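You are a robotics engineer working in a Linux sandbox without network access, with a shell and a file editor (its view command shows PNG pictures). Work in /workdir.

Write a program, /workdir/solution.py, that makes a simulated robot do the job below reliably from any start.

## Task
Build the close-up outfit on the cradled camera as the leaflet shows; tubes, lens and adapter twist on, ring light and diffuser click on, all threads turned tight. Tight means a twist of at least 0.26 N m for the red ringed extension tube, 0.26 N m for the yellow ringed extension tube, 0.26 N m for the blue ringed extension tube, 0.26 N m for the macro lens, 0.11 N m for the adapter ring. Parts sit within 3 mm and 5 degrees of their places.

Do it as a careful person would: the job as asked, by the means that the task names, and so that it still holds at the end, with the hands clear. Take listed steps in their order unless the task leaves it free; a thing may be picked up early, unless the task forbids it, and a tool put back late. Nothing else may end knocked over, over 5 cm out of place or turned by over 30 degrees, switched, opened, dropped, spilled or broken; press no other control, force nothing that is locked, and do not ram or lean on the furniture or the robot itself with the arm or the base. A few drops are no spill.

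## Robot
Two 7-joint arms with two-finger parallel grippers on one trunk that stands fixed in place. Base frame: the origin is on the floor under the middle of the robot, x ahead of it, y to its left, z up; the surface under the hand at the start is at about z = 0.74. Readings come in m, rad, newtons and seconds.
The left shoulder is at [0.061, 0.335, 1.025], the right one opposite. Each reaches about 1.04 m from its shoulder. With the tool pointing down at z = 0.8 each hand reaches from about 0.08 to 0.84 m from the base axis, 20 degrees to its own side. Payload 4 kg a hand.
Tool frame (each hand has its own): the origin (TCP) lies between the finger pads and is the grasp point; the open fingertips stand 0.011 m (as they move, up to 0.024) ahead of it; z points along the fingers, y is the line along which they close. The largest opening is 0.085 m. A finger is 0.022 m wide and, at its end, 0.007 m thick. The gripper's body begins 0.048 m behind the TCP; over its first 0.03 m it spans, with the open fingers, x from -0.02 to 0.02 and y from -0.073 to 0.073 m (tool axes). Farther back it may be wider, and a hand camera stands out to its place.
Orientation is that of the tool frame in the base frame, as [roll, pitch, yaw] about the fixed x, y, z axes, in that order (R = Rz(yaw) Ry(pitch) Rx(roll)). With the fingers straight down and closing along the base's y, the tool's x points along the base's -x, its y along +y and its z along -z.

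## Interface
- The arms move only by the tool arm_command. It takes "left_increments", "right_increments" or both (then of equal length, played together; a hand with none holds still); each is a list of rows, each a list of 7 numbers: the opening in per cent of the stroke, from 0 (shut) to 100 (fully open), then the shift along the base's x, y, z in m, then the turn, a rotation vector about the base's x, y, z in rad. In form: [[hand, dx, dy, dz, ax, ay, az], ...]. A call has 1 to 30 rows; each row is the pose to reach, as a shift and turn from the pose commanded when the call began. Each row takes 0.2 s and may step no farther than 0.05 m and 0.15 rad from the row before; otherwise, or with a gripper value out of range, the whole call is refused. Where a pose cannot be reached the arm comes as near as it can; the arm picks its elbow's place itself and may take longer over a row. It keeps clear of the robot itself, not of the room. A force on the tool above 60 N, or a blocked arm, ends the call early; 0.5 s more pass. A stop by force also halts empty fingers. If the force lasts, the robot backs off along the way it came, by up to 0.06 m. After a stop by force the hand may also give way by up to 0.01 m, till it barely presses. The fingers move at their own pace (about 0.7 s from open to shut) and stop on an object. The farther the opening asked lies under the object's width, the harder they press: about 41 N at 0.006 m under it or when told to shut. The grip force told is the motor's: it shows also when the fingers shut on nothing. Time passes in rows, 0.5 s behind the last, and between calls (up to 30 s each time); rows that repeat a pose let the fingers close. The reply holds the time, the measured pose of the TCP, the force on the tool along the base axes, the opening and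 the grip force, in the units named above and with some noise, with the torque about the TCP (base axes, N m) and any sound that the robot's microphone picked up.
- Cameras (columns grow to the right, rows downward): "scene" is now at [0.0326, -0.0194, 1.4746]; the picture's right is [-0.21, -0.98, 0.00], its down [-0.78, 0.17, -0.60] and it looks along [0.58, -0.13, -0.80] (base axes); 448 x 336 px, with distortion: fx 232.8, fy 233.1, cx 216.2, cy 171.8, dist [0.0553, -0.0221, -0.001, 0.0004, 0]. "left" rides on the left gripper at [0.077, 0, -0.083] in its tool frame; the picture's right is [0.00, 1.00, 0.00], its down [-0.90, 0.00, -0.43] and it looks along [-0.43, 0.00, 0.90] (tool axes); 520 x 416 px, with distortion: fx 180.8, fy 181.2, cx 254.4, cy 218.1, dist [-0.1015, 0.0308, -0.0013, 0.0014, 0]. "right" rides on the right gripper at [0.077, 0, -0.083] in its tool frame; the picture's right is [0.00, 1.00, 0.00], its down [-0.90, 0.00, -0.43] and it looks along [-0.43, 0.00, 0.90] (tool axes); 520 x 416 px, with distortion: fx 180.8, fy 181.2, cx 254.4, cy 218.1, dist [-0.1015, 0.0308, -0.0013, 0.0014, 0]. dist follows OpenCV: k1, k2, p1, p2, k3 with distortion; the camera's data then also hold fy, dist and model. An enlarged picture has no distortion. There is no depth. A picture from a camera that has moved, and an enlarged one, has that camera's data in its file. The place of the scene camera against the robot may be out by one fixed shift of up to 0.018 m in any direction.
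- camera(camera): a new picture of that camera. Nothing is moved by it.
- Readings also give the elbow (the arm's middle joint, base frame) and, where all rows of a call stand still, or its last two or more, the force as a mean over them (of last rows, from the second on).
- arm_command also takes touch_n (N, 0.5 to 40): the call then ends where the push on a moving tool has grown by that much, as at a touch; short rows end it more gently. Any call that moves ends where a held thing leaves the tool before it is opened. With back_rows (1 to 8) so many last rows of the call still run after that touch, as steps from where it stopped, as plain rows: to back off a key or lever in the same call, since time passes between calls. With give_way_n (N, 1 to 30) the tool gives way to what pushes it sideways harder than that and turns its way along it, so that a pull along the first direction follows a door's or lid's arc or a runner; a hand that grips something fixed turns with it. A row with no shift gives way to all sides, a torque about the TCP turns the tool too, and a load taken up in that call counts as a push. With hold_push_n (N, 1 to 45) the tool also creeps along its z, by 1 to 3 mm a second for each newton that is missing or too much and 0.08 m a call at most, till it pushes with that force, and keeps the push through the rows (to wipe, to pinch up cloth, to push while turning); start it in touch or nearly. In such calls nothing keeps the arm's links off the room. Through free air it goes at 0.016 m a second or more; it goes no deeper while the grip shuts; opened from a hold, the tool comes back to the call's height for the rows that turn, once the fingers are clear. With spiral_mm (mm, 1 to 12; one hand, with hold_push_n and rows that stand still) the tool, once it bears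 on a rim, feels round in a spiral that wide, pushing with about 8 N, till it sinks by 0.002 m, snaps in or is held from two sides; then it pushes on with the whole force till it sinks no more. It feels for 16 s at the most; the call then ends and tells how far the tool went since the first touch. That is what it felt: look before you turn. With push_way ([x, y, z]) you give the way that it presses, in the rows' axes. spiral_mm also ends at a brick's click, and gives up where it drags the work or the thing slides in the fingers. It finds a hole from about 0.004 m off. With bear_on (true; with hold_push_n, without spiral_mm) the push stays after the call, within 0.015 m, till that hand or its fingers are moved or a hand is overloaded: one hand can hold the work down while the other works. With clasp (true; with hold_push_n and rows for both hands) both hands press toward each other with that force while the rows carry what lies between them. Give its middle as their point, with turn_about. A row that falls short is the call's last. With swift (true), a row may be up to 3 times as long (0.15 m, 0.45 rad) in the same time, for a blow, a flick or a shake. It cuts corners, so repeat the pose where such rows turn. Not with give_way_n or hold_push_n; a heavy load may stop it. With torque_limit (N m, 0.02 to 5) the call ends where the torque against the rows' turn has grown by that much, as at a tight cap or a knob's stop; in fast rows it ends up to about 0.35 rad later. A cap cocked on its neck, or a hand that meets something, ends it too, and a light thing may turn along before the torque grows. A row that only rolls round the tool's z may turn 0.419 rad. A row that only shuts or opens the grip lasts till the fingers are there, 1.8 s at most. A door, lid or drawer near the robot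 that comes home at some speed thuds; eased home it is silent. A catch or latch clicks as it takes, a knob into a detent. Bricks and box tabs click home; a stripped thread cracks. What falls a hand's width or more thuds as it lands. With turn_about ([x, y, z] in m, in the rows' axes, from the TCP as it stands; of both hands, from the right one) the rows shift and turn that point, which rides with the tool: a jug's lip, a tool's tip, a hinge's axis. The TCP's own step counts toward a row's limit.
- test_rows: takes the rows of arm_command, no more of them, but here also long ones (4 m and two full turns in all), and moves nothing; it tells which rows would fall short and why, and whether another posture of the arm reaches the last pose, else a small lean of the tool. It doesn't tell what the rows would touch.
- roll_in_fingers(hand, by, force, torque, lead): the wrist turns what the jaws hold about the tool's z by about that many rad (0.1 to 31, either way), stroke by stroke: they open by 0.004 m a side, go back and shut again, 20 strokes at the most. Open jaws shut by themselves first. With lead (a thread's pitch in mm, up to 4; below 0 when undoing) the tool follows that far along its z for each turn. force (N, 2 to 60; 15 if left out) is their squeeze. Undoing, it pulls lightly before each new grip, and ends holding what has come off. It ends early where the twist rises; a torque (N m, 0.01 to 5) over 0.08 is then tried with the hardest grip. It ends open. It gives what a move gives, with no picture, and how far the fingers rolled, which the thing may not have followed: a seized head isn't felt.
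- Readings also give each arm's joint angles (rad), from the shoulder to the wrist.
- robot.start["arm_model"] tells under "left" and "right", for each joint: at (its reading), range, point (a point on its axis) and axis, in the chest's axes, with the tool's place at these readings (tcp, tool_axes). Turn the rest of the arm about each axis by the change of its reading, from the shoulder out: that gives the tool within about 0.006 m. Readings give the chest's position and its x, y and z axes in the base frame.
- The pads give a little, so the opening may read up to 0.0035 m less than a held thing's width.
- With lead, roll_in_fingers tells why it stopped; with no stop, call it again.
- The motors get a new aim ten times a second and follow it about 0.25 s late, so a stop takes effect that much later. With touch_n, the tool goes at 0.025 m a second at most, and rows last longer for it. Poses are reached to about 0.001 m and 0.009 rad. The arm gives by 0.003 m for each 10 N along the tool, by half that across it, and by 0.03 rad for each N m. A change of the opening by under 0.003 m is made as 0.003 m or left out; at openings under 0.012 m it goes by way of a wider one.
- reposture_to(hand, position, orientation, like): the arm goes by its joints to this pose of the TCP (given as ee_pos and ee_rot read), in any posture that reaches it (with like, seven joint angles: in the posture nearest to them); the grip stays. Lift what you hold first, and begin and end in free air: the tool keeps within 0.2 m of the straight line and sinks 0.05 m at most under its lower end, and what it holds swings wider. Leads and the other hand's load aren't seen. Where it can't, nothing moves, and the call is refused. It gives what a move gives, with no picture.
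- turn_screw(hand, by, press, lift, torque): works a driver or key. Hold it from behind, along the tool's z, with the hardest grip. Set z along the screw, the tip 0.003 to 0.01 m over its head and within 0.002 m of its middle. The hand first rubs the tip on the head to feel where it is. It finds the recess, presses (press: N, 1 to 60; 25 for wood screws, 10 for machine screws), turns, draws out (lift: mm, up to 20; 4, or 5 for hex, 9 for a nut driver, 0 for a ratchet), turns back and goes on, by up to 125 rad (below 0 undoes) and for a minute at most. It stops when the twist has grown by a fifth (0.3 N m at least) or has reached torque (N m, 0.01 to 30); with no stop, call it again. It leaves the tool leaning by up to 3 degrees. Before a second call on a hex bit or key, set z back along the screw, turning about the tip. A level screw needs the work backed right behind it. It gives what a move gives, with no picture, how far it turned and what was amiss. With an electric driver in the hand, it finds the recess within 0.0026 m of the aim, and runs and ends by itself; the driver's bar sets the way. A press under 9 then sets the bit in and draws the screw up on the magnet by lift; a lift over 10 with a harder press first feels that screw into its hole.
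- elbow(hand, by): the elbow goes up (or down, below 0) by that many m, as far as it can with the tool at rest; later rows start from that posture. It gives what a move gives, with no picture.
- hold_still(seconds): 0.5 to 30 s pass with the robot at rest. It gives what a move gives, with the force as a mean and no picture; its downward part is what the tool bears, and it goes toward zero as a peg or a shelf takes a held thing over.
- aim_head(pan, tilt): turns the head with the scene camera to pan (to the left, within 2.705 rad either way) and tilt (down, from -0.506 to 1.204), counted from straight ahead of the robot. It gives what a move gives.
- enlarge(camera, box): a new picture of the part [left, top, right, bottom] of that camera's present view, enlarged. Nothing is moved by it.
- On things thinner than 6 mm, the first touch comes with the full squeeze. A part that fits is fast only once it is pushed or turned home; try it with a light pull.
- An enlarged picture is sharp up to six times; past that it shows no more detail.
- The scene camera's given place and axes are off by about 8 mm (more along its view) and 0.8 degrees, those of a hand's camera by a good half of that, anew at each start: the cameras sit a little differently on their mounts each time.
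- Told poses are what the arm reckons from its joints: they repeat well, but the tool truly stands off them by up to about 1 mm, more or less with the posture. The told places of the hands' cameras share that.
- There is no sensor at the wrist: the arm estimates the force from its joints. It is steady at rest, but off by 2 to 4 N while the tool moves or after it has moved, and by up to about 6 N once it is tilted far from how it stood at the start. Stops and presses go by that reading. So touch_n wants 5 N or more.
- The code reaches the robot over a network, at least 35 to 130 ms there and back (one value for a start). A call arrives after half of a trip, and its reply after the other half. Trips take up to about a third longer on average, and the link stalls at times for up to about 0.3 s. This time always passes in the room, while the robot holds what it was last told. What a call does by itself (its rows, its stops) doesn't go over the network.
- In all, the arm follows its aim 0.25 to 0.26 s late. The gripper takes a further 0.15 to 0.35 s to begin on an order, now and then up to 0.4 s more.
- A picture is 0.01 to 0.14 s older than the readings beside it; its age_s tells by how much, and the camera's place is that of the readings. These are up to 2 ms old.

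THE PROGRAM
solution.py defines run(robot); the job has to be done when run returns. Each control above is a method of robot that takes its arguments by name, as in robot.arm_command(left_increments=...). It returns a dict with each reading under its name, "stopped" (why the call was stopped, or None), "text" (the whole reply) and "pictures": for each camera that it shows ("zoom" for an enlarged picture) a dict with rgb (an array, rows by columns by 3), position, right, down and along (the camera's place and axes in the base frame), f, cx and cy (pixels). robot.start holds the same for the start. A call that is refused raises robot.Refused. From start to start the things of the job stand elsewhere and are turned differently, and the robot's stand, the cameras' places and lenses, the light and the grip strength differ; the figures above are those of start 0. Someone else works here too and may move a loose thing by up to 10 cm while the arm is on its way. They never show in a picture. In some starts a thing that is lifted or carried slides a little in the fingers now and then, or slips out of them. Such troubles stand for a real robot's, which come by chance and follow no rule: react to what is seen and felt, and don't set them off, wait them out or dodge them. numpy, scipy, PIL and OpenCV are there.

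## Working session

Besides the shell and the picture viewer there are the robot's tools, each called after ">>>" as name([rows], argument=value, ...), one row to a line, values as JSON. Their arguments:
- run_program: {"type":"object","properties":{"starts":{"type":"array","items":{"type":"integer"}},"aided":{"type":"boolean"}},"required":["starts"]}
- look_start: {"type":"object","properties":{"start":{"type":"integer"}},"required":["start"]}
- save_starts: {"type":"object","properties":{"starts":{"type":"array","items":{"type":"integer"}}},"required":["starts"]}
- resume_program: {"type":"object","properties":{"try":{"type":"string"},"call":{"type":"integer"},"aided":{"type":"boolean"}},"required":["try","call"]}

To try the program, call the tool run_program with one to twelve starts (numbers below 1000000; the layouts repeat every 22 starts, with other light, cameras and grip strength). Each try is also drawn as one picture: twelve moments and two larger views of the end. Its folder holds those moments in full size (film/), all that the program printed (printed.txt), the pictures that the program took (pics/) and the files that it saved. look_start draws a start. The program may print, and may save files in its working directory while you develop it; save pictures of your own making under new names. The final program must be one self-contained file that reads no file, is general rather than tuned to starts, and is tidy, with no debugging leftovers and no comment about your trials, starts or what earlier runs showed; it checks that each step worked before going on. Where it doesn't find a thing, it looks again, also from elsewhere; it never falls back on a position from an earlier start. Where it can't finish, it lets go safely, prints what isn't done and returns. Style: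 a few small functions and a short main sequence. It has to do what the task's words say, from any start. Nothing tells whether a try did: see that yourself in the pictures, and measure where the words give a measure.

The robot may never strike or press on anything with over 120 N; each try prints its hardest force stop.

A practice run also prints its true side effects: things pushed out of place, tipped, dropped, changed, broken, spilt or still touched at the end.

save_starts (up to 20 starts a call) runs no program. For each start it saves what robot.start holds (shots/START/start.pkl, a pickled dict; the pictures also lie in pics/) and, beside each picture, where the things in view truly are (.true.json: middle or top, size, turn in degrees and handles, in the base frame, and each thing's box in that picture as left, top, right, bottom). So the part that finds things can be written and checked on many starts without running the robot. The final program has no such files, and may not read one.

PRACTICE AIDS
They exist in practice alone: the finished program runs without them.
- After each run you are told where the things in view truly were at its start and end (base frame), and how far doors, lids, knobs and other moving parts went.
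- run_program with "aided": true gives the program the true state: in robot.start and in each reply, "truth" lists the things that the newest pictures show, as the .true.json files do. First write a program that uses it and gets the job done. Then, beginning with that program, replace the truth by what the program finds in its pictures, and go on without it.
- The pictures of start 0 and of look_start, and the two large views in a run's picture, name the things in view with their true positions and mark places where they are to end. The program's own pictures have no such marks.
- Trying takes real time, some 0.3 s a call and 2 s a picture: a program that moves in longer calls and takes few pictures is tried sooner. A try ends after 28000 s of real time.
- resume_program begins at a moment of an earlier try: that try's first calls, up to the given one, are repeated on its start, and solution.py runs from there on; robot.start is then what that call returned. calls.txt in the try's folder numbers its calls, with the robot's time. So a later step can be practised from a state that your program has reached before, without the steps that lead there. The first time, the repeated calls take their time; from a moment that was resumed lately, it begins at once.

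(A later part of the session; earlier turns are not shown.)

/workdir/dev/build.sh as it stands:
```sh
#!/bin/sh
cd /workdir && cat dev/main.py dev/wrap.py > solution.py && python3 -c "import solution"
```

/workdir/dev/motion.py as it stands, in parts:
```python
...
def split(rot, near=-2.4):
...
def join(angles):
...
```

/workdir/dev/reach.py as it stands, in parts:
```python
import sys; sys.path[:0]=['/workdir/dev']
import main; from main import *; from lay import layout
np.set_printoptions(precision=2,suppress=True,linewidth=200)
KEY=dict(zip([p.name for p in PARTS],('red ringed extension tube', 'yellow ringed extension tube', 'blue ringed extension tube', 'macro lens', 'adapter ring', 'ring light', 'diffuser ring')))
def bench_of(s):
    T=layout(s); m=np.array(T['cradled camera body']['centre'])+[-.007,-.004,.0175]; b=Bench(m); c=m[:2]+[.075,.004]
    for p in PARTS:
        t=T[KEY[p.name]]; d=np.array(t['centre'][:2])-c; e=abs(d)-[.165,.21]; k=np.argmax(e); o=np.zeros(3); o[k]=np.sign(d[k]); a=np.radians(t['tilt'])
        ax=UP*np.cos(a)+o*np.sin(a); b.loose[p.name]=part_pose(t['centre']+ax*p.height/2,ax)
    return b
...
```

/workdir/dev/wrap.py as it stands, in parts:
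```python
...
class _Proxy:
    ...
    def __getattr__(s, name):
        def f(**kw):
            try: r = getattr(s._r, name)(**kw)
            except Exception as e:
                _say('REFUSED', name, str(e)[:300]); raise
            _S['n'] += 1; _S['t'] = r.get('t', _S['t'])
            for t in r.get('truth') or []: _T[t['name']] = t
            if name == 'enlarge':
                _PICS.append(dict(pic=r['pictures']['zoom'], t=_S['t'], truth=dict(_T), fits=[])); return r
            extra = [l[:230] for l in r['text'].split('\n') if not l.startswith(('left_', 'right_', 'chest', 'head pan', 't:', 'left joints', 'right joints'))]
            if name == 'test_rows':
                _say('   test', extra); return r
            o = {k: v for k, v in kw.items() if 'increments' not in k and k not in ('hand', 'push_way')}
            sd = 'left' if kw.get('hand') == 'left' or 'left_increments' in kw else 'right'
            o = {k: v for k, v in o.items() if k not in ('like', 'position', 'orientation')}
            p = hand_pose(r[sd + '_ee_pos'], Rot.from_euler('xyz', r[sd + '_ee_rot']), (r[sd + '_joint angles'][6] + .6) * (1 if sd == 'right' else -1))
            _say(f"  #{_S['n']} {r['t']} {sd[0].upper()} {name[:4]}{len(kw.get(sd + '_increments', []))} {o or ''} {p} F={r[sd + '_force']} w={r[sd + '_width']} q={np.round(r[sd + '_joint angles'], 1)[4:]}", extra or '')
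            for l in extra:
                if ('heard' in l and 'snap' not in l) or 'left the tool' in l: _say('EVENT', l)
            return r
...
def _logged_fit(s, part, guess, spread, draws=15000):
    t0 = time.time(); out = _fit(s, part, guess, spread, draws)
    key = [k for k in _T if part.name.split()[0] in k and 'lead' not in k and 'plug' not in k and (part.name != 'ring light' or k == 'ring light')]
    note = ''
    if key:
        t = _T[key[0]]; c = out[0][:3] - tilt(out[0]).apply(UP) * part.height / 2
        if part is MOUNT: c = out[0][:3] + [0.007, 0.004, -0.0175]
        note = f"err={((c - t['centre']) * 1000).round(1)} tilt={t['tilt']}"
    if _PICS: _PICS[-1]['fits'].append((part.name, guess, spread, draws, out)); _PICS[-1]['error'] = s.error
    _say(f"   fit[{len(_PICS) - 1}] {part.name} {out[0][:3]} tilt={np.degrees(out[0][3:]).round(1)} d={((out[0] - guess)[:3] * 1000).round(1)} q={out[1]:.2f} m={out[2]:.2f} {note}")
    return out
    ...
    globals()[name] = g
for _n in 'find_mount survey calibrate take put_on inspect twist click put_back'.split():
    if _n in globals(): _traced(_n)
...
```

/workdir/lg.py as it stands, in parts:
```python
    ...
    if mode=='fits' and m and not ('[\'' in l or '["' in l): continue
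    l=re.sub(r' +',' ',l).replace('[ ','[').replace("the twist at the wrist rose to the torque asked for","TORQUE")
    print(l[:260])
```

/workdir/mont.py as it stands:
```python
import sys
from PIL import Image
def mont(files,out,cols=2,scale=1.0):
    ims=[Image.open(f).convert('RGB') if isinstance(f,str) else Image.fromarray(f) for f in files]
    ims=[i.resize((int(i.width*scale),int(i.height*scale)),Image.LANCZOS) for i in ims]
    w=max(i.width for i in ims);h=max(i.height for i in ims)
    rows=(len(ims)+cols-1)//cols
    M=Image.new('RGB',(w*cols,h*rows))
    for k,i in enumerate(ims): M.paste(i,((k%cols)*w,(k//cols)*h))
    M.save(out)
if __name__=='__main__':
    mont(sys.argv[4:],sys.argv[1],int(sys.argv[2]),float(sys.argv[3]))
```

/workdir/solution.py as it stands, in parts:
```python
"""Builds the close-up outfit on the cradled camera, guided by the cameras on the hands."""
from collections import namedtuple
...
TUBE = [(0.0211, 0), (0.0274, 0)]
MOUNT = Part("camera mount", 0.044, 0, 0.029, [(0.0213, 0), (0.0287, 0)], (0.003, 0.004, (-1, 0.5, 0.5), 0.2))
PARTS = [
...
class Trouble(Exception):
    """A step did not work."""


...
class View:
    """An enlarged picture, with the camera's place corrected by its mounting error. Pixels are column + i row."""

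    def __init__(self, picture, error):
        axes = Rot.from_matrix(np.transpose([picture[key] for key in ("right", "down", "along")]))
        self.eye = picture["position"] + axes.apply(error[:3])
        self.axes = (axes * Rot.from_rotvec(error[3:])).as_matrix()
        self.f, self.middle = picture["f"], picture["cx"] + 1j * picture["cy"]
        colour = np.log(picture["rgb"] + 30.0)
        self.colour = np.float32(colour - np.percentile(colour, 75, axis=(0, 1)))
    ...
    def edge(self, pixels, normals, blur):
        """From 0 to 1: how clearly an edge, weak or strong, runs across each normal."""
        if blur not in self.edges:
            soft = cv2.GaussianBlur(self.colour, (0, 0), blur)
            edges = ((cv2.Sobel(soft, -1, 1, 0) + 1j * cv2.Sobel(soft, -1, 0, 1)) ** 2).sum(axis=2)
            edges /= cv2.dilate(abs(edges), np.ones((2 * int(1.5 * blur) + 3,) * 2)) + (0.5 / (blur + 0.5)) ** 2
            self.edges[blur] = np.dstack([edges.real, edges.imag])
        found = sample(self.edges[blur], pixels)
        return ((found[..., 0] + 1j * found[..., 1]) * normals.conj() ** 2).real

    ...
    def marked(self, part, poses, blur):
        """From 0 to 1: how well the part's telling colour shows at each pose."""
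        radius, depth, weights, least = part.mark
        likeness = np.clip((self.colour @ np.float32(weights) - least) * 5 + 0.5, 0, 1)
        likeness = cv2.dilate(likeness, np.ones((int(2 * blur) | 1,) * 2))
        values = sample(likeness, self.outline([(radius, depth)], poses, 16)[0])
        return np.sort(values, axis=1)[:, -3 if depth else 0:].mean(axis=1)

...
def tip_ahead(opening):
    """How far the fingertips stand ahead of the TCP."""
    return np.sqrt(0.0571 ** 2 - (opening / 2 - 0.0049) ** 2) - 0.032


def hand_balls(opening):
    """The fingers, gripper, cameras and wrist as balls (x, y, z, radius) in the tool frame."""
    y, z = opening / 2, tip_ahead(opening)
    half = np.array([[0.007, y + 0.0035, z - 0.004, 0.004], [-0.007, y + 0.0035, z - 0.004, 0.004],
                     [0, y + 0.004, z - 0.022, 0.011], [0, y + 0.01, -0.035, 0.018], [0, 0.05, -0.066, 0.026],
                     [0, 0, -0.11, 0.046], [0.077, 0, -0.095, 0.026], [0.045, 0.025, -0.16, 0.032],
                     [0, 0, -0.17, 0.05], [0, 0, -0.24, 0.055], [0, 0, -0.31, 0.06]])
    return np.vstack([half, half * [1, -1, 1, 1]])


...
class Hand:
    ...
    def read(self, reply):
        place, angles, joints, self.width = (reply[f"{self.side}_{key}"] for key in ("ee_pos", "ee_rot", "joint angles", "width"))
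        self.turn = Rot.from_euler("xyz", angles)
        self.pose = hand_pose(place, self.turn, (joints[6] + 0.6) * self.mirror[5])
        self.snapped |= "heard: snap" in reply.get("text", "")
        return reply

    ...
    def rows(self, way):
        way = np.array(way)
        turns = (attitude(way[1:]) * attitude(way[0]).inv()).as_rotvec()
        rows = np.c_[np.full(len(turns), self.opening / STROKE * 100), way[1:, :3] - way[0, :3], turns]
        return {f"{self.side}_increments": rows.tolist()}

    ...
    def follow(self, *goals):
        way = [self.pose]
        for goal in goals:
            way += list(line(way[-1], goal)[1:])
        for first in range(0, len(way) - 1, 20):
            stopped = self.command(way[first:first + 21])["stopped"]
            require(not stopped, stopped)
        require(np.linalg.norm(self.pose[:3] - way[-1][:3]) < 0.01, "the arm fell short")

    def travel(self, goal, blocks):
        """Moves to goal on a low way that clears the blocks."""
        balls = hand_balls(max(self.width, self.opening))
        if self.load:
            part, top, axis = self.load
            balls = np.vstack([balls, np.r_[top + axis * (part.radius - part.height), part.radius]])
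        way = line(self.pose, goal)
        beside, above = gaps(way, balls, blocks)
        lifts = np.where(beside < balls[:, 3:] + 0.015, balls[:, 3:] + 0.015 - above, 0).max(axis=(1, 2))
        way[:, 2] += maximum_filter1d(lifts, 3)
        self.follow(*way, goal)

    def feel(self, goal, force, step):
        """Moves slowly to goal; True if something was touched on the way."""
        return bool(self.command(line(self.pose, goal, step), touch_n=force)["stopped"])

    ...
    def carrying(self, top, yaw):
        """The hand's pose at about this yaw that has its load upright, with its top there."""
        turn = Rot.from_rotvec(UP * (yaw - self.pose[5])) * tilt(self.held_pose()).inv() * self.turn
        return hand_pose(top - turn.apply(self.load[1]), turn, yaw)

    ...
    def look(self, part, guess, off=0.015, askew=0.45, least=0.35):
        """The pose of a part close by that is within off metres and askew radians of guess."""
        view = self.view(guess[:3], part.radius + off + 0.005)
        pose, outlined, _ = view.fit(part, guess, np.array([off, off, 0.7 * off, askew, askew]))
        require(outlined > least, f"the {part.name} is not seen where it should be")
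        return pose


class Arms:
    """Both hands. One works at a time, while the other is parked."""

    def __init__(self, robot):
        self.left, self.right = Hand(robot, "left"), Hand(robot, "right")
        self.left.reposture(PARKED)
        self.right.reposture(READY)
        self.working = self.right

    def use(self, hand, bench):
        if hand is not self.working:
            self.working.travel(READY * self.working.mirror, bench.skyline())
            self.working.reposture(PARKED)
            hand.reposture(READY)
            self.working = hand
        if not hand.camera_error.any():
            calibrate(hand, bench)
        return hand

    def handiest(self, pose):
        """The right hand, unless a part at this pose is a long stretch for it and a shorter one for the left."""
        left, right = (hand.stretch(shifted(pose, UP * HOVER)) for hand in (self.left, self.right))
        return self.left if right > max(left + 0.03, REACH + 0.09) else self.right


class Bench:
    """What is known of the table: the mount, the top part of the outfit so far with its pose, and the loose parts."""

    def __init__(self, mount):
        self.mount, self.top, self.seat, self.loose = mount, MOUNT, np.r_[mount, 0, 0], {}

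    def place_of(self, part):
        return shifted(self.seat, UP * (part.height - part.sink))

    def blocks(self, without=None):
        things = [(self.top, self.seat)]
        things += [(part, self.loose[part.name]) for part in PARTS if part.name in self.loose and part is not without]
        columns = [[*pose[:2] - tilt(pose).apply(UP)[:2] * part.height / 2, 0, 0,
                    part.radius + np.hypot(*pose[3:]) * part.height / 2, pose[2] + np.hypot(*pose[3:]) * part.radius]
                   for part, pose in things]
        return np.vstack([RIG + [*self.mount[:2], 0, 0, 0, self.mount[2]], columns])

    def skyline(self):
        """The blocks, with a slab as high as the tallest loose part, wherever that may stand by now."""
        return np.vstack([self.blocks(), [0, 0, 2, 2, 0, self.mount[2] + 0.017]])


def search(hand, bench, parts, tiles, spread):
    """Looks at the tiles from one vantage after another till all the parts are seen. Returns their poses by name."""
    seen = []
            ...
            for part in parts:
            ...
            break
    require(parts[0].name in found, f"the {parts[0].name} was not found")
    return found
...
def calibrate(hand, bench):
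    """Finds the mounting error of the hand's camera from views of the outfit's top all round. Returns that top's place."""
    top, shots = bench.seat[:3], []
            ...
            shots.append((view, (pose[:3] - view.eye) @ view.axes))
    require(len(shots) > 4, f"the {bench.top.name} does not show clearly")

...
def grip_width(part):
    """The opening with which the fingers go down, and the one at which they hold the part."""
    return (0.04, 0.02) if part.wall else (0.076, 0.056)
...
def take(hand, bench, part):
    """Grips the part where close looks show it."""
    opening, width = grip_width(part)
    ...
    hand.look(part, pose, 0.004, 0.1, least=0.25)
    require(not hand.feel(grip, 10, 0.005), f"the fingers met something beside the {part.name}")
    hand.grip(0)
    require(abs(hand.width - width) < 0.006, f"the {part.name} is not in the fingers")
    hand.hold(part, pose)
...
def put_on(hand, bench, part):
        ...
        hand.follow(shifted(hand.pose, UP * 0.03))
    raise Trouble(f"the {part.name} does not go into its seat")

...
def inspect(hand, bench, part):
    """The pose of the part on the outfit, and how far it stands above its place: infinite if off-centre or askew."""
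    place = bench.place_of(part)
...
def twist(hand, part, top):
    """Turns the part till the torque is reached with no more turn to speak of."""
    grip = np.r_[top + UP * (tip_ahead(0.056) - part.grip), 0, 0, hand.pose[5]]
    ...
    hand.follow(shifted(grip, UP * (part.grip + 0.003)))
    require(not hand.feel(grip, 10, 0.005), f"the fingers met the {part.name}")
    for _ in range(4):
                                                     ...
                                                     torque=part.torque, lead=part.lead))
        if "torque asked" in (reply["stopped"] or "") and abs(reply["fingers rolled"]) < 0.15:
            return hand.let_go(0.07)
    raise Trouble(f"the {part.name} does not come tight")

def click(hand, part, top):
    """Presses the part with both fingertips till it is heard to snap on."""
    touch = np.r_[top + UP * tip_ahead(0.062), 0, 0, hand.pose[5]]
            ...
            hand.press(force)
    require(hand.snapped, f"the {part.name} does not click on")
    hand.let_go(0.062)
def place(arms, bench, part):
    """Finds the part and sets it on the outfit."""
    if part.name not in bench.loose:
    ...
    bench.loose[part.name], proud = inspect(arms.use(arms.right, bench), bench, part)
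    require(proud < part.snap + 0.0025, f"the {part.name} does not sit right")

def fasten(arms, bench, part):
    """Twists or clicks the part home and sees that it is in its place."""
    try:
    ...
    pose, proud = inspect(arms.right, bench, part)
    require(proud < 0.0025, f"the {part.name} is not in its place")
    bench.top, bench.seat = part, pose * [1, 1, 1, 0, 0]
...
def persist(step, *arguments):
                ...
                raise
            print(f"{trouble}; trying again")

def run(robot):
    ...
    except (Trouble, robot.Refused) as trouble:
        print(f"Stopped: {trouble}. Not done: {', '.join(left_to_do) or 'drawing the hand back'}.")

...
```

```bash
cd /workdir; cp dev/main.py dev/old/main_v2.py; cat > dev/main.py <<'E'
"""Builds the close-up outfit on the cradled camera, guided by the cameras on the hands."""
from collections import namedtuple

import cv2
import numpy as np
from scipy.ndimage import maximum_filter1d
from scipy.optimize import least_squares
from scipy.spatial.transform import Rotation as Rot

UP = np.array([0.0, 0.0, 1.0])
DOWN = Rot.from_rotvec([np.pi, 0, 0])
RANDOM = np.random.default_rng(0)

# sink: how deep a part ends in the one below. grip: how deep the fingertips go.
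# rims: its sharp circular edges, as (radius, depth under the top, 1 on an upper face, -1 on a lower one, else 0).
# mark: a circle of telling colour, with weights on log RGB and their least sum.
# lead, torque: the pitch of its thread and the twist to tighten it with. snap: how far a part goes down as it clicks on.
# wall: the middle radius of the wall, for a part too wide for the jaws.
Part = namedtuple("Part", "name height sink radius grip rims mark lead torque snap wall", defaults=[0] * 4)


def tube(colour, height, grip, weights, least):
    rims = [(0.0211, 0, 1), (0.0274, 0, 1), (0.028, height - 0.005, -1), (0.0208, height, -1), (0.018, height, -1)]
    return Part(f"{colour} tube", height, 0.005, 0.0285, grip, rims, ((0.028, 0.005, 0), weights, least), lead=1, torque=0.42)


MOUNT = Part("camera mount", 0.044, 0, 0.029, 0, [(0.0213, 0, 1), (0.0287, 0, 1)], ((0.003, 0.004, 1), (-1, 0.5, 0.5), 0.2))
PARTS = [
    tube("red", 0.041, 0.026, (1, -1, 0), 0.25),
    tube("yellow", 0.025, 0.016, (0.3, 0.7, -1), 0.35),
    tube("blue", 0.018, 0.0105, (-0.7, -0.3, 1), 0.25),
    Part("macro lens", 0.060, 0.005, 0.0285, 0.03, [(0.0275, 0, 1), (0.0278, 0.0155, 0)],
         ((0.012, 0, 1), (0, -1, 0), 0.8), lead=1, torque=0.42),
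    Part("adapter ring", 0.020, 0.003, 0.029, 0.014, [(0.0196, 0, 1), (0.0238, 0, 1), (0.028, 0.0085, 0)],
         ((0.022, 0, 1), (0, 1, 0), -0.7), lead=0.75, torque=0.25),
    Part("ring light", 0.017, 0.0075, 0.043, 0.01, [(0.027, 0, 1), (0.0404, 0, 1)],
         ((0.034, 0, 1), (0, 1, 0), -0.4), snap=0.0075, wall=0.0337),
    Part("diffuser", 0.017, 0.0065, 0.047, 0.01, [(0.0265, 0, 1), (0.0463, 0, 1)],
         ((0.036, 0, 1), (0, 1, 0), -0.3), snap=0.001, wall=0.0367),
]

# Blocks are (x, y, half length, half width, corner radius, top). The rig is given from the middle of the mount:
# table, work board, cradled camera, and the leaning leaflet in three steps.
RIG = np.array([[0, 0, 2, 2, 0, -0.0515], [0.075, 0.004, 0.165, 0.21, 0, -0.0435], [0.003, 0.004, 0.043, 0.064, 0, 0.005],
                [0.46, 0, 0.2, 0.3, 0, 0.01], [0.49, 0, 0.2, 0.3, 0, 0.08], [0.53, 0, 0.2, 0.3, 0, 0.22]])
WORK_AREA = np.array([0.57, -0.05, 0.79])

# The right arm; the left one is its mirror image.
SHOULDER, WRIST, REACH, STROKE = np.array([0.06, -0.33, 1.025]), 0.31, 0.72, 0.085
READY, PARKED = np.array([0.45, -0.1, 1.05, 0, 0, 0.3]), np.array([0.25, -0.58, 1.05, 0, 0, -0.6])
ELBOW_UP = [0.2, 0.35, -0.3, 1.5, 0.1, 1.3, -0.3]
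HOVER = 0.07


class Trouble(Exception):
    """A step did not work."""


def require(condition, complaint):
    if not condition:
        raise Trouble(complaint)


# A part's pose is the middle of its top and its axis. A hand's pose is its TCP, the x and y of the turn that tilts it
# from pointing down, and its yaw.

def unit(vectors):
    return vectors / np.linalg.norm(vectors, axis=-1, keepdims=True)


def shifted(pose, shift):
    return np.r_[pose[:3] + shift, pose[3:]]


def tilt_to(axis):
    hinge = np.cross(UP, axis) + [1e-9, 0, 0]
    return Rot.from_rotvec(unit(hinge) * np.arctan2(np.linalg.norm(hinge), axis[2]))


def attitude(pose):
    return Rot.from_rotvec(pose[..., 3:] * [1, 1, 0]) * Rot.from_rotvec(pose[..., 3:] * UP) * DOWN


def hand_pose(tcp, turn, yaw_near):
    tilt = tilt_to(-turn.apply(UP))
    yaw = (tilt.inv() * turn * DOWN.inv()).as_rotvec()[2]
    return np.r_[tcp, tilt.as_rotvec()[:2], yaw_near + (yaw - yaw_near + np.pi) % (2 * np.pi) - np.pi]


def line(start, goal, step=0.045):
    count = max(np.linalg.norm(goal[:3] - start[:3]) / step, np.linalg.norm(goal[3:] - start[3:]) / 0.13)
    return np.linspace(start, goal, int(count) + 2)


def sample(image, pixels):
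    return np.concatenate([cv2.remap(image, np.float32(rows.real), np.float32(rows.imag), cv2.INTER_LINEAR)
                           for rows in np.array_split(pixels, len(pixels) // 30000 + 1)])


class View:
    """An enlarged picture, with the camera's place corrected by its mounting error. Pixels are column + i row."""

    def __init__(self, picture, error):
        axes = Rot.from_matrix(np.transpose([picture[key] for key in ("right", "down", "along")]))
        self.eye = picture["position"] + axes.apply(error[:3])
        self.axes = (axes * Rot.from_rotvec(error[3:])).as_matrix()
        self.f, self.middle = picture["f"], picture["cx"] + 1j * picture["cy"]
        colour = np.log(picture["rgb"] + 30.0)
        self.colour = np.float32(colour - np.percentile(colour, 75, axis=(0, 1)))
        self.edges = {}

    def edge(self, pixels, normals, blur):
        """From 0 to 1: how clearly an edge, weak or strong, runs across each normal."""
        if blur not in self.edges:
            soft = cv2.GaussianBlur(self.colour, (0, 0), blur)
            edges = ((cv2.Sobel(soft, -1, 1, 0) + 1j * cv2.Sobel(soft, -1, 0, 1)) ** 2).sum(axis=2)
            edges /= cv2.dilate(abs(edges), np.ones((2 * int(1.5 * blur) + 3,) * 2)) + (0.5 / (blur + 0.5)) ** 2
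            self.edges[blur] = np.dstack([edges.real, edges.imag])
        found = sample(self.edges[blur], pixels)
        return ((found[..., 0] + 1j * found[..., 1]) * normals.conj() ** 2).real

    def outline(self, part, circles, poses, count):
        """Points along the circles and the two sides of a part at each pose: their pixels, the normals there,
        and how much edge each stands for, which is none where it is hidden."""
        radius, depth, face = np.float32(np.repeat(circles, count, axis=0).T)
        angles = np.r_[np.arange(len(radius)) * 2 * np.pi / count, np.arange(count) * np.pi]
        length = part.height - part.sink if part.lead else 0
        radius, depth = np.r_[radius, np.full(count, part.radius)], np.r_[depth, np.linspace(0, length, count)]
        tops, axes = (poses[:, :3] - self.eye) @ self.axes, poses[:, 3:] @ self.axes
        across = unit(np.cross(axes, tops))
        frames = np.float32(np.stack([across, np.cross(axes, across), axes, tops], axis=2))
        cos, sin, side = np.cos(angles), np.sin(angles), np.arange(len(angles)) >= len(face)
        points = frames @ np.float32([radius * cos, radius * sin, -depth, 1 + 0 * depth])
        steps = frames @ np.float32(np.where(side, np.outer([0, 0, length / 2, 0], side), [-sin, cos, 0 * cos, 0 * cos] * radius * np.pi * 2))
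        flat = (points[:, 0] + 1j * points[:, 1]) / points[:, 2]
        normals = 1j * (steps[:, 0] + 1j * steps[:, 1] - flat * steps[:, 2]) + 1e-9
        behind = (frames[..., 3:].transpose(0, 2, 1) @ frames)[:, 0]
        wall = (behind[:, 1:2] * np.float32(sin) + np.float32(radius) < 0) & (radius > 0.9 * part.radius)
        seen = wall | side | (behind[:, 2:3] * np.r_[face, np.zeros(count, "f")] < 0)
        return self.middle + self.f * flat, normals / abs(normals), abs(normals) * seen

    def marked(self, part, poses, blur):
        """From 0 to 1: how well the part's telling colour shows at each pose."""
        circle, weights, least = part.mark
        likeness = np.clip((self.colour @ np.float32(weights) - least) * 5 + 0.5, 0, 1)
        likeness = cv2.dilate(likeness, np.ones((int(2 * blur) | 1,) * 2))
        values = sample(likeness, self.outline(part, [circle], poses, 16)[0][:, :16])
        return np.sort(values, axis=1)[:, 0 if circle[2] else -3:].mean(axis=1)

    def outlined(self, part, poses, blur, count):
        pixels, normals, weights = self.outline(part, part.rims, poses, count)
        return (self.edge(pixels, normals, blur) * weights).sum(axis=1) / (weights.sum(axis=1) + 1e-9)

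    def best(self, part, poses, keep, blur, count):
        merit = self.outlined(part, poses, blur, count) * (0.4 + 0.6 * self.marked(part, poses, blur))
        return poses[np.argsort(-merit)[:keep]]

    def pull(self, part, poses, reach):
        """One least-squares step that draws the outline onto the edges within reach pixels."""
        pixels, normals, weights = self.outline(part, part.rims, poses, 64)
        steps = np.linspace(-reach, reach, 11)
        strength = np.array([self.edge(pixels + step * normals, normals, 0.8).clip(1e-3) ** 2 for step in steps])
        strength *= np.exp(-2 * (steps / reach) ** 2)[:, None, None]
        offsets = np.tensordot(steps, strength, 1) / strength.sum(axis=0)
        units = np.diag([3e-4] * 3 + [0.01] * 3)
        slopes = np.stack([((self.outline(part, part.rims, moved(poses, step), 64)[0] - pixels) / normals).real for step in units], 1)
        weighted = slopes * (weights / 0.15 * np.sqrt(strength.max(axis=0)))[:, None]
        change = np.linalg.solve(weighted @ slopes.transpose(0, 2, 1) + 0.01 * np.eye(6), weighted @ offsets[..., None])
        return change[..., 0] @ units

    def fit(self, part, guess, spread, draws=15000):
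        """The part's likeliest pose within guess +- spread, and how well its outline and its mark show there."""
        scale = self.f / np.linalg.norm(guess[:3] - self.eye)
        bounds = guess - spread, guess + spread
        poses = moved(guess, RANDOM.uniform(-1, 1, (draws, 6)) ** [1, 1, 1, 3, 3, 3] * spread)
        for size, keep in ((0.002, 1000), (0.0012, 400), (0.0007, 60)):
            best = self.best(part, poses, keep, size * scale, 16)
            poses = np.repeat(best, 8000 // keep, axis=0)
            poses = moved(poses, RANDOM.normal(size=poses.shape) * size * [0.5, 0.5, 1, 30, 30, 30], bounds)
        for size in np.geomspace(0.002, 0.0005, 12):
            best = moved(best, self.pull(part, best, max(2, size * scale)), bounds)
        best = self.best(part, best, 1, 0.8, 64)
        return best[0], self.outlined(part, best, 0.8, 64)[0], self.marked(part, best, 1)[0]


def moved(poses, changes, bounds=(-np.inf, np.inf)):
    poses = np.clip(poses + changes, *bounds)
    return np.c_[poses[:, :3], unit(poses[:, 3:])]


def tip_ahead(opening):
    """How far the fingertips stand ahead of the TCP."""
    return np.sqrt(0.0571 ** 2 - (opening / 2 - 0.0049) ** 2) - 0.032


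def hand_balls(opening):
    """The fingers, gripper, cameras and wrist as balls (x, y, z, radius) in the tool frame."""
    y, z = opening / 2, tip_ahead(opening)
    half = np.array([[0.007, y + 0.0035, z - 0.004, 0.004], [-0.007, y + 0.0035, z - 0.004, 0.004],
                     [0, y + 0.004, z - 0.022, 0.011], [0, y + 0.01, -0.035, 0.018], [0, 0.05, -0.066, 0.026],
                     [0, 0, -0.11, 0.046], [0.077, 0, -0.095, 0.026], [0.045, 0.025, -0.16, 0.032],
                     [0, 0, -0.17, 0.05], [0, 0, -0.24, 0.055], [0, 0, -0.31, 0.06]])
    return np.vstack([half, half * [1, -1, 1, 1]])


def part_balls(part, pose):
    """Points round the two ends of a part, as balls with no radius."""
    angles = np.arange(24) * np.pi / 6
    points = np.c_[part.radius * np.cos(angles), part.radius * np.sin(angles), np.repeat([0, -part.height], 12)]
    return np.c_[pose[:3] + tilt_to(pose[3:]).apply(points), np.zeros(24)]


def gaps(poses, balls, blocks):
    """How far the middle of each ball stands beside and above each block, at each of the hand's poses."""
    middles = poses[:, None, :3] + balls[:, :3] @ attitude(poses).as_matrix().transpose(0, 2, 1)
    beside = np.linalg.norm((abs(middles[:, :, None, :2] - blocks[:, :2]) - blocks[:, 2:4]).clip(0), axis=-1)
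    return beside - blocks[:, 4], middles[..., 2:] - blocks[:, 5]


class Hand:
    """A hand with its camera. Its load is the held part with its pose in the tool frame."""

    def __init__(self, robot, side):
        self.robot, self.side, self.mirror = robot, side, np.array([1, 1 if side == "right" else -1] * 3)
        self.opening, self.load, self.snapped, self.camera_error, self.offset = STROKE, None, False, np.zeros(6), 0
        self.read(robot.start)
        self.lens = robot.start["pictures"][side]
        self.eye = self.turn.inv().apply(self.lens["position"] - self.pose[:3])
        self.eye_axes = self.turn.inv().apply([self.lens[key] for key in ("right", "down", "along")])

    def read(self, reply):
        place, angles, joints, self.width = (reply[f"{self.side}_{key}"] for key in ("ee_pos", "ee_rot", "joint angles", "width"))
        self.turn = Rot.from_euler("xyz", angles)
        self.pose = hand_pose(place, self.turn, (joints[6] + 0.6) * self.mirror[5])
        self.snapped |= "heard: snap" in reply.get("text", "")
        return reply

    def stretch(self, wrist):
        return np.linalg.norm(wrist - SHOULDER * self.mirror[:3], axis=-1)

    def reposture(self, pose):
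        pose = pose * self.mirror
        self.read(self.robot.reposture_to(hand=self.side, position=pose[:3].tolist(), orientation=[np.pi, 0, pose[5]],
                                          like=ELBOW_UP))

    def rows(self, way):
        way = np.array(way)
        turns = (attitude(way[1:]) * attitude(way[0]).inv()).as_rotvec()
        rows = np.c_[np.full(len(turns), self.opening / STROKE * 100), way[1:, :3] - way[0, :3], turns]
        return {f"{self.side}_increments": rows.tolist()}

    def command(self, way, **options):
        return self.read(self.robot.arm_command(**self.rows(way), **options))

    def handiest(self, options, costs, balls, blocks):
        """Of the hand's poses, the cheapest and roomiest one that the arm can come down to."""
        options, crowding = np.array(options), 0
        for poses in options, options + np.r_[UP * HOVER, 0, 0, 0]:
            beside, above = gaps(poses, balls, blocks)
            room = np.hypot(beside.clip(0), above.clip(0)) - balls[:, 3:] + np.maximum(beside, above).clip(None, 0)
            crowding += np.exp(1 - room.clip(-0.1) / 0.003).sum(axis=(1, 2))
            crowding += 1000 * (self.stretch(poses[:, :3] - attitude(poses).apply(UP) * WRIST) > REACH)
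        yaws = options[:, 5]
        costs = costs + crowding + 0.1 * abs(yaws - self.pose[5]) + 3 * (abs(yaws - 0.75 * self.mirror[5]) - 2).clip(0)
        for index in [index for index in np.argsort(costs) if crowding[index] < 40][:60]:
            way = [*np.linspace(self.pose, shifted(options[index], UP * HOVER), 16), options[index]]
            if "short" not in self.robot.test_rows(**self.rows(way))["text"]:
                return options[index]
        raise Trouble("the hand has no room or reach")

    def follow(self, *goals):
        way = [self.pose]
        for goal in goals:
            way += list(line(way[-1], goal)[1:])
        for first in range(0, len(way) - 1, 24):
            stopped = self.command(way[first:first + 25])["stopped"]
            require(not stopped, stopped)
        require(np.linalg.norm(self.pose[:3] - way[-1][:3]) < 0.01, "the arm fell short")

    def travel(self, goal, blocks):
        """Moves to goal on a low way that clears the blocks."""
        balls = hand_balls(max(self.width, self.opening))
        if self.load:
            balls = np.vstack([balls, part_balls(*self.load)])
        way = line(self.pose, goal)
        beside, above = gaps(way, balls, blocks)
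        lifts = np.where(beside < balls[:, 3:] + 0.015, balls[:, 3:] + 0.015 - above, 0).max(axis=(1, 2))
        way[:, 2] += maximum_filter1d(lifts, 3)
        self.follow(*way, goal)

    def feel(self, goal, force, step):
        """Moves slowly to goal; True if something was touched on the way."""
        return bool(self.command(line(self.pose, goal, step), touch_n=force)["stopped"])

    def press(self, force, **options):
        return self.command([self.pose] * 3, hold_push_n=force, push_way=[0, 0, -1], **options)

    def grip(self, opening):
        self.opening = opening
        self.command([self.pose] * 2)

    def let_go(self, opening):
        """Opens the fingers this far and draws them back, the farther the more the hand leans."""
        self.load = None
        self.grip(opening)
        goal = shifted(self.pose, -self.turn.apply(UP) * 0.05 * max(1, 1.6 * np.hypot(*self.pose[3:5])))
        for _ in range(3):
            if not self.command(line(self.pose, goal))["stopped"]:
                break
        self.opening = STROKE

    def hold(self, part, pose):
        self.load = part, self.turn.inv().apply([pose[:3] - self.pose[:3], pose[3:]]).ravel()

    def held_pose(self):
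        return shifted(self.turn.apply(self.load[1].reshape(2, 3)).ravel(), self.pose[:3])

    def carrying(self, top, yaw):
        """The hand's pose at about this yaw that has its load upright, with its top there."""
        turn = Rot.from_rotvec(UP * (yaw - self.pose[5])) * tilt_to(self.held_pose()[3:]).inv() * self.turn
        return hand_pose(top + self.offset - turn.apply(self.load[1][:3]), turn, yaw)

    def view(self, point, radius):
        x, y, z = self.eye_axes @ (self.turn.inv().apply(point - self.pose[:3]) - self.eye)
        middle = np.array([self.lens["cx"], self.lens["cy"]]) + self.lens["f"] * np.array([x, y]) / z
        size = np.array(self.lens["rgb"].shape[1::-1])
        half = np.minimum(np.array([1.25, 1]) * max(35, self.lens["f"] * radius / z), size / 2)
        middle = np.clip(middle, half, size - half)
        reply = self.robot.enlarge(camera=self.side, box=np.r_[middle - half, middle + half].clip(0).tolist())
        return View(reply["pictures"]["zoom"], self.camera_error)

    def look(self, part, guess, off=0.015, askew=0.45, least=0.3):
        """The pose of a part close by that is within off metres and askew radians of guess."""
        view = self.view(guess[:3] - guess[3:] * part.height / 3, max(part.radius, part.height * 0.7) + off + 0.005)
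        pose, outlined, marked = view.fit(part, guess, np.array([off, off, 0.7 * off, askew, askew, askew]))
        require(outlined * (0.5 + 0.5 * marked) > least, f"the {part.name} is not seen where it should be")
        return pose


class Arms:
    """Both hands. One works at a time, while the other is parked."""

    def __init__(self, robot):
        self.left, self.right = Hand(robot, "left"), Hand(robot, "right")
        self.left.reposture(PARKED)
        self.right.reposture(READY)
        self.working = self.right

    def use(self, hand, bench):
        if hand is not self.working:
            self.working.travel(READY * self.working.mirror, bench.skyline())
            self.working.reposture(PARKED)
            hand.reposture(READY)
            self.working = hand
        if not hand.camera_error.any():
            hand.offset = calibrate(hand, bench) - bench.seat[:3]
        return hand

    def nearer(self, pose):
        """The right hand, unless a part at this pose is a long stretch for it and a shorter one for the left."""
        wrist = pose[:3] + UP * HOVER + (pose[3:] if pose[5] > 0.8 else UP) * WRIST
        return self.left if self.right.stretch(wrist) > max(self.left.stretch(wrist) + 0.03, REACH + 0.09) else self.right


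class Bench:
    """What is known of the table: the mount, the top part of the outfit so far with its pose, and the loose parts."""

    def __init__(self, mount):
        self.mount, self.top, self.seat, self.loose = mount, MOUNT, np.r_[mount, UP], {}

    def place_of(self, part):
        return shifted(self.seat, UP * (part.height - part.sink))

    def blocks(self, without=None):
        blocks = list(RIG + [*self.mount[:2], 0, 0, 0, self.mount[2]]) + [[*self.seat[:2], 0, 0, self.top.radius, self.seat[2]]]
        for part in PARTS:
            if part.name in self.loose and part is not without:
                points = part_balls(part, self.loose[part.name])
                middle = points[:, :2].mean(axis=0)
                blocks.append([*middle, 0, 0, np.linalg.norm(points[:, :2] - middle, axis=1).max(), points[:, 2].max()])
        return np.array(blocks)

    def skyline(self):
        """The blocks, with a slab as high as the tallest loose part, wherever that may stand by now."""
        return np.vstack([self.blocks(), [0, 0, 2, 2, 0, self.mount[2] + 0.017]])


def search(hand, bench, parts, tiles, spread):
    """Looks at the tiles from one vantage after another till all the parts are seen. Returns their poses by name."""
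    seen = []
    for x, y in ((-0.1, 0.1), (-0.1, -0.12), (-0.2, 0), (-0.04, -0.02), (-0.16, 0.25), (-0.12, -0.25)):
        hand.travel(np.r_[bench.mount + [x, y, 0.25], 0, -0.25, 0], bench.skyline())
        for tile in bench.mount + tiles:
            view = hand.view(tile, 0.19)
            for part in parts:
                pose, outlined, marked = view.fit(part, np.r_[tile + UP * part.height, UP], spread, 60000)
                seen.append((outlined * marked, part, pose))
        found, taken = {}, [] if MOUNT in parts else [(bench.top, bench.seat)]
        for merit, part, pose in sorted(seen, key=lambda sighting: -sighting[0]):
            free = all(np.hypot(*(pose - other)[:2]) > 0.7 * (part.radius + thing.radius) for thing, other in taken)
            if merit > 0.4 and free and part.name not in found:
                found[part.name] = pose
                taken.append((part, pose))
        if len(found) == len(parts):
            break
    require(parts[0].name in found, f"the {parts[0].name} was not found")
    return found


def find_mount(hand):
    tiles = [[0, y, -MOUNT.height] for y in (-0.14, 0.14)]
    found = search(hand, Bench(WORK_AREA), [MOUNT], tiles, np.array([0.16, 0.16, 0.02, 0.05, 0.05, 0.05]))
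    return calibrate(hand, Bench(found[MOUNT.name][:3]))


def survey(hand, bench, parts):
    tiles = [[x, y, -0.046] for x in (-0.08, 0.18) for y in (-0.19, 0.19)]
    bench.loose = search(hand, bench, parts, tiles, np.array([0.14, 0.2, 0.008, 0.45, 0.45, 0.2]))


def calibrate(hand, bench):
    """Finds the mounting error of the hand's camera from views of the outfit's top all round. Returns that top's place."""
    top, shots = bench.seat[:3], []
    for offset in ((-0.08, 0.1, 0.22, 0, 0, -0.05), (-0.02, 0, 0.06, 0, 0, -0.65), (0.01, -0.035, 0.075, 0.42, 0, 0.25),
                   (-0.05, -0.015, 0.11, 0.15, -0.4, 1.05), (-0.02, 0.025, 0.075, -0.38, -0.2, 1.95),
                   (0, 0, 0.06, 0, 0, 2.55), (-0.03, -0.12, 0.22, 0, 0, 2.25)):
        vantage = shifted(offset * hand.mirror, top)
        vantage[:2] -= max(0, hand.stretch(vantage[:3] - attitude(vantage).apply(UP) * WRIST) - 0.7) * hand.mirror[:2]
        hand.travel(vantage, bench.skyline())
        view = hand.view(top, 0.055)
        pose, outlined, _ = view.fit(bench.top, bench.seat, np.array([0.035, 0.035, 0.03, 0.08, 0.08, 0.08]))
        if outlined > 0.4:
            shots.append((view, (pose[:3] - view.eye) @ view.axes))
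    require(len(shots) > 4, f"the {bench.top.name} does not show clearly")

    def miss(x, view, seen):
        told = Rot.from_rotvec(-x[3:6]).apply((x[6:] - view.eye) @ view.axes - x[:3])
        ratio = np.linalg.norm(told) / np.linalg.norm(seen)
        return np.r_[told / ratio - seen, 0.06 * (ratio - 1)]

    solution = least_squares(lambda x: np.concatenate([miss(x, *shot) for shot in shots]), np.r_[np.zeros(6), top],
                             loss="soft_l1", f_scale=0.0005, x_scale=0.001).x
    hand.camera_error = solution[:6]
    return solution[6:]


def grip_width(part):
    """The opening with which the fingers go down, and the one at which they hold the part."""
    return (0.04, 0.02) if part.wall else (0.076, 0.056)


def choose_grip(hand, bench, part):
    """A grip across the part, or across its wall, that leans from the part's axis as little as may be."""
    pose, (opening, width) = bench.loose[part.name], grip_width(part)
    grips, costs = [], []
    for spin in np.arange(32) * np.pi / 16:
        for lean in np.arange(-0.8, 2.8, 0.1):
            turn = tilt_to(pose[3:]) * Rot.from_euler("ZY", [spin, -lean]) * DOWN
            if turn.apply(UP)[2] < -0.65 and (not part.wall or abs(np.sin(lean)) < 0.6):
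                depth = part.height / 2 + pose[5] * (part.grip - 0.008 * (1 + abs(np.sin(lean))) - part.height / 2)
                for side in {-part.wall, part.wall}:
                    tcp = pose[:3] - pose[3:] * depth + turn.apply([0, side, 0.008 - tip_ahead(width)])
                    grips.append(hand_pose(tcp, turn, 0.6 * hand.mirror[5]))
                    costs.append(10 * abs(lean) * min(abs(lean), 0.6))
    return hand.handiest(grips, costs, hand_balls(opening), bench.blocks(without=part))


def drawn_back(grip, distance):
    """The hand's pose this far back from a grip, on the steepest way that leads square to the jaws."""
    jaws = attitude(grip).apply([0, 1, 0])
    return shifted(grip, unit(UP - jaws * jaws[2]) * distance)


def take(hand, bench, part):
    """Grips the part where close looks show it."""
    opening, width = grip_width(part)
    grip = choose_grip(hand, bench, part)
    jaws = attitude(grip).apply([0, 1, 0])
    aside = (bench.loose[part.name][:3] - grip[:3]) @ jaws + 0.055 * np.sign(jaws[2] + 1e-9)
    hand.travel(shifted(drawn_back(grip, HOVER), jaws * aside), bench.skyline())
    pose = bench.loose[part.name] = hand.look(part, bench.loose[part.name])
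    if np.hypot(*pose[3:5]) < 0.05:
        pose[3:] = UP * np.sign(pose[5])
    grip = choose_grip(hand, bench, part)
    hand.opening = opening
    hand.travel(drawn_back(grip, HOVER), bench.blocks())
    hand.follow(drawn_back(grip, part.grip + 0.012))
    hand.look(part, pose, 0.004, 0.1, least=0.2)
    require(not hand.feel(grip, 10, 0.005), f"the fingers met something beside the {part.name}")
    hand.grip(0)
    require(abs(hand.width - width) < 0.006, f"the {part.name} is not in the fingers")
    hand.hold(part, pose)
    hand.snapped = False
    del bench.loose[part.name]


def put_on(hand, bench, part):
    """Carries the held part over its seat, sees how it lies in the fingers, and lowers it in."""
    depth = part.sink - part.snap
    top = bench.place_of(part)[:3] + UP * part.snap
    hand.follow(drawn_back(hand.pose, 0.03))
    for _ in range(3):
        yaws = hand.pose[5] + np.arange(-3, 3, 0.2)
        options = [hand.carrying(top + UP * (depth + 0.016), yaw) for yaw in yaws]
        hand.travel(hand.handiest(options, 0.3 * abs(yaws - hand.pose[5]), hand_balls(hand.width), bench.blocks()), bench.skyline())
        hand.hold(part, hand.look(part, hand.held_pose(), least=0.25))
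        goal = hand.carrying(top, hand.pose[5])
        hand.follow(shifted(goal, UP * (depth + 0.005)))
        hand.feel(shifted(goal, -UP * 0.008), 6, 0.002)
        if depth and hand.pose[2] - goal[2] > 0.5 * depth - 0.001:
            hand.press(10, spiral_mm=3)
        if hand.pose[2] - goal[2] < max(0.5 * depth, 0.002):
            return hand.let_go(grip_width(part)[1] + 0.015)
    raise Trouble(f"the {part.name} does not go into its seat")


def put_down(hand, bench):
    """Sets the held part down on a free spot of the board, as nearly upright as the hand can lean."""
    part, held = hand.load
    lean, options, costs = np.clip(np.arctan2(held[3], -held[5]), -0.7, 1.25), [], []
    for yaw in (np.arange(-2, 2.6, 0.3) + 0.6) * hand.mirror[5]:
        turn = Rot.from_euler("ZY", [yaw, -lean]) * DOWN
        points = turn.apply(part_balls(part, held)[:, :3])
        foot = np.r_[points[:, :2].mean(axis=0), points[:, 2].min()]
        for x, y in np.mgrid[-0.04:0.17:0.025, -0.15:0.16:0.025].reshape(2, -1).T:
            options.append(hand_pose(bench.mount + [x, y, RIG[1, 5] + 0.01] - foot, turn, yaw))
            costs.append(3 * np.hypot(x - 0.06, y))
    spot = hand.handiest(options, costs, np.vstack([hand_balls(hand.width), part_balls(part, held) + [0, 0, 0, 0.004]]), bench.blocks())
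    hand.travel(spot, bench.skyline())
    hand.feel(shifted(spot, -UP * 0.015), 6, 0.003)


def inspect(hand, bench, part):
    """The pose of the part on the outfit, and how far it stands above its place: infinite if off-centre or askew."""
    place = bench.place_of(part)
    hand.travel(np.r_[place[:3] + UP * 0.055, 0, 0, 0.5], bench.skyline())
    pose = hand.look(part, shifted(place, UP * part.snap / 2), 0.012)
    return pose, pose[2] - place[2] if np.hypot(*(pose - place)[:2]) < 0.0025 and np.hypot(*pose[3:5]) < 0.06 else np.inf


def twist(hand, part, top):
    """Turns the part till the torque is reached with no more turn to speak of."""
    grip = np.r_[top + UP * (tip_ahead(0.056) - part.grip), 0, 0, hand.pose[5]]
    hand.opening = 0.07
    hand.follow(shifted(grip, UP * (part.grip + 0.003)))
    require(not hand.feel(grip, 10, 0.005), f"the fingers met the {part.name}")
    for _ in range(4):
        reply = hand.read(hand.robot.roll_in_fingers(hand=hand.side, by=15 if part.lead < 1 else 3, force=20,
                                                     torque=part.torque, lead=part.lead))
        if "torque asked" in (reply["stopped"] or "") and abs(reply["fingers rolled"]) < 0.15:
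            return hand.let_go(0.07)
    raise Trouble(f"the {part.name} does not come tight")


def click(hand, part, top):
    """Presses the part with both fingertips till it is heard to snap on."""
    touch = np.r_[top + UP * tip_ahead(0.062), 0, 0, hand.pose[5]]
    hand.opening = 0.062
    hand.follow(shifted(touch, UP * 0.005))
    hand.feel(shifted(touch, -UP * 0.005), 6, 0.002)
    for force in 14, 20, 26, 32, 38:
        if not hand.snapped:
            hand.press(force)
    require(hand.snapped, f"the {part.name} does not click on")
    hand.let_go(0.062)


def place(arms, bench, part):
    """Finds the part and sets it on the outfit."""
    if part.name not in bench.loose:
        survey(arms.use(arms.right, bench), bench, PARTS[PARTS.index(part):])
    hand = arms.use(arms.nearer(bench.loose[part.name]), bench)
    try:
        take(hand, bench, part)
        require(hand.held_pose()[5] > 0.8, f"the {part.name} has fallen over")
        put_on(hand, bench, part)
    except Trouble:
        bench.loose.pop(part.name, None)
        if hand.load:
            hand.grip(0)
            if hand.width > 0.01:
                put_down(hand, bench)
        hand.let_go(grip_width(part)[0])
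        raise
    bench.loose[part.name] = bench.place_of(part)
    bench.loose[part.name], proud = inspect(arms.use(arms.right, bench), bench, part)
    require(proud < part.snap + 0.003, f"the {part.name} does not sit right")


def fasten(arms, bench, part):
    """Twists or clicks the part home and sees that it is in its place."""
    try:
        (twist if part.torque else click)(arms.right, part, bench.loose[part.name][:3])
    except Trouble:
        arms.right.let_go(0.07)
        raise
    pose, proud = inspect(arms.right, bench, part)
    require(proud < 0.003, f"the {part.name} is not in its place")
    bench.top, bench.seat = part, np.r_[pose[:3], UP]
    del bench.loose[part.name]


def persist(step, *arguments):
    for tries_left in reversed(range(8)):
        try:
            return step(*arguments)
        except Trouble as trouble:
            if not tries_left:
                raise
            print(f"{trouble}; trying again")


def run(robot):
    left_to_do = [part.name for part in PARTS]
    try:
        arms = Arms(robot)
        bench = Bench(persist(find_mount, arms.right))
        for part in PARTS:
            persist(place, arms, bench, part)
            persist(fasten, arms, bench, part)
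            left_to_do.remove(part.name)
        arms.right.travel(READY, bench.skyline())
    except (Trouble, robot.Refused) as trouble:
        print(f"Stopped: {trouble}. Not done: {', '.join(left_to_do) or 'drawing the hand back'}.")
E
python3 - <<'E'
w=open('/workdir/dev/wrap.py').read()
w=w.replace("c = out[0][:3] - tilt(out[0]).apply(UP) * part.height / 2","c = out[0][:3] - out[0][3:] * part.height / 2")
w=w.replace("tilt={np.degrees(out[0][3:]).round(1)}","ax={out[0][3:].round(2)} {np.degrees(np.arccos(out[0][5].clip(-1, 1))):.0f}deg").replace("put_back","put_down")
open('/workdir/dev/wrap.py','w').write(w)
E
cat > dev/show.py <<'E'
import sys,pickle,numpy as np,cv2
sys.path.insert(0,'/workdir'); sys.path.insert(0,'/workdir/dev')
from mont import mont
from main import *
np.set_printoptions(precision=2,suppress=True,linewidth=200)
PN={p.name:p for p in PARTS+[MOUNT]}
KEY=dict(zip([p.name for p in PARTS+[MOUNT]],('red ringed extension tube', 'yellow ringed extension tube', 'blue ringed extension tube', 'macro lens', 'adapter ring', 'ring light', 'diffuser ring','cradled camera body')))
def six(p): return p if len(p)==6 else np.r_[p[:3],Rot.from_rotvec([*p[3:],0]).apply(UP)]
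def load(run):
    L=pickle.load(open(f'/workdir/runs/{run}/log.pkl','rb'))
    for l in L:
        l['pic']['rgb']=cv2.imdecode(l['pic']['rgb'],1)
        l['fits']=[(n,six(g),s if len(s)==6 else np.r_[s,s[-1]],d,(six(o[0]),*o[1:])) for n,g,s,d,o in l['fits']]
    return L
def draw(l,fits=None,txt=''):
    im=l['pic']['rgb'].copy(); v=View(l['pic'],l.get('error',np.zeros(6))); fits=l['fits'] if fits is None else fits
    for name,guess,spread,draws,out in fits:
        px,_,seen=v.outline(PN[name],PN[name].rims,out[0][None],40)
        for p in px[0][seen[0]>0]: cv2.circle(im,(int(round(p.real)),int(round(p.imag))),1 if len(fits)==1 else 0,(255,0,255),-1)
        if len(fits)==1: txt+=f' {name} {out[1]:.2f} {out[2]:.2f}'
    cv2.putText(im,txt,(5,20),0,.6,(255,0,0),2); return im
if __name__=='__main__':
    ims=[]
    for a in sys.argv[3:]:
        run,idx=a.split(':'); L=load(run)
        ims+=[draw(L[int(i)],txt=i) for i in idx.split(',')]
    mont(ims,'/workdir/pics/a.png',int(sys.argv[1]),float(sys.argv[2]))
E
sh dev/build.sh; python3 dev/show.py 5 0.6 018_start3:22,24,25,28,29,41,42,43,48,49,50,54,55,60,61
```

```text
Traceback (most recent call last):
  File "/workdir/dev/show.py", line 26, in <module>
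    ims+=[draw(L[int(i)],txt=i) for i in idx.split(',')]
               ~^^^^^^^^
IndexError: list index out of range
```

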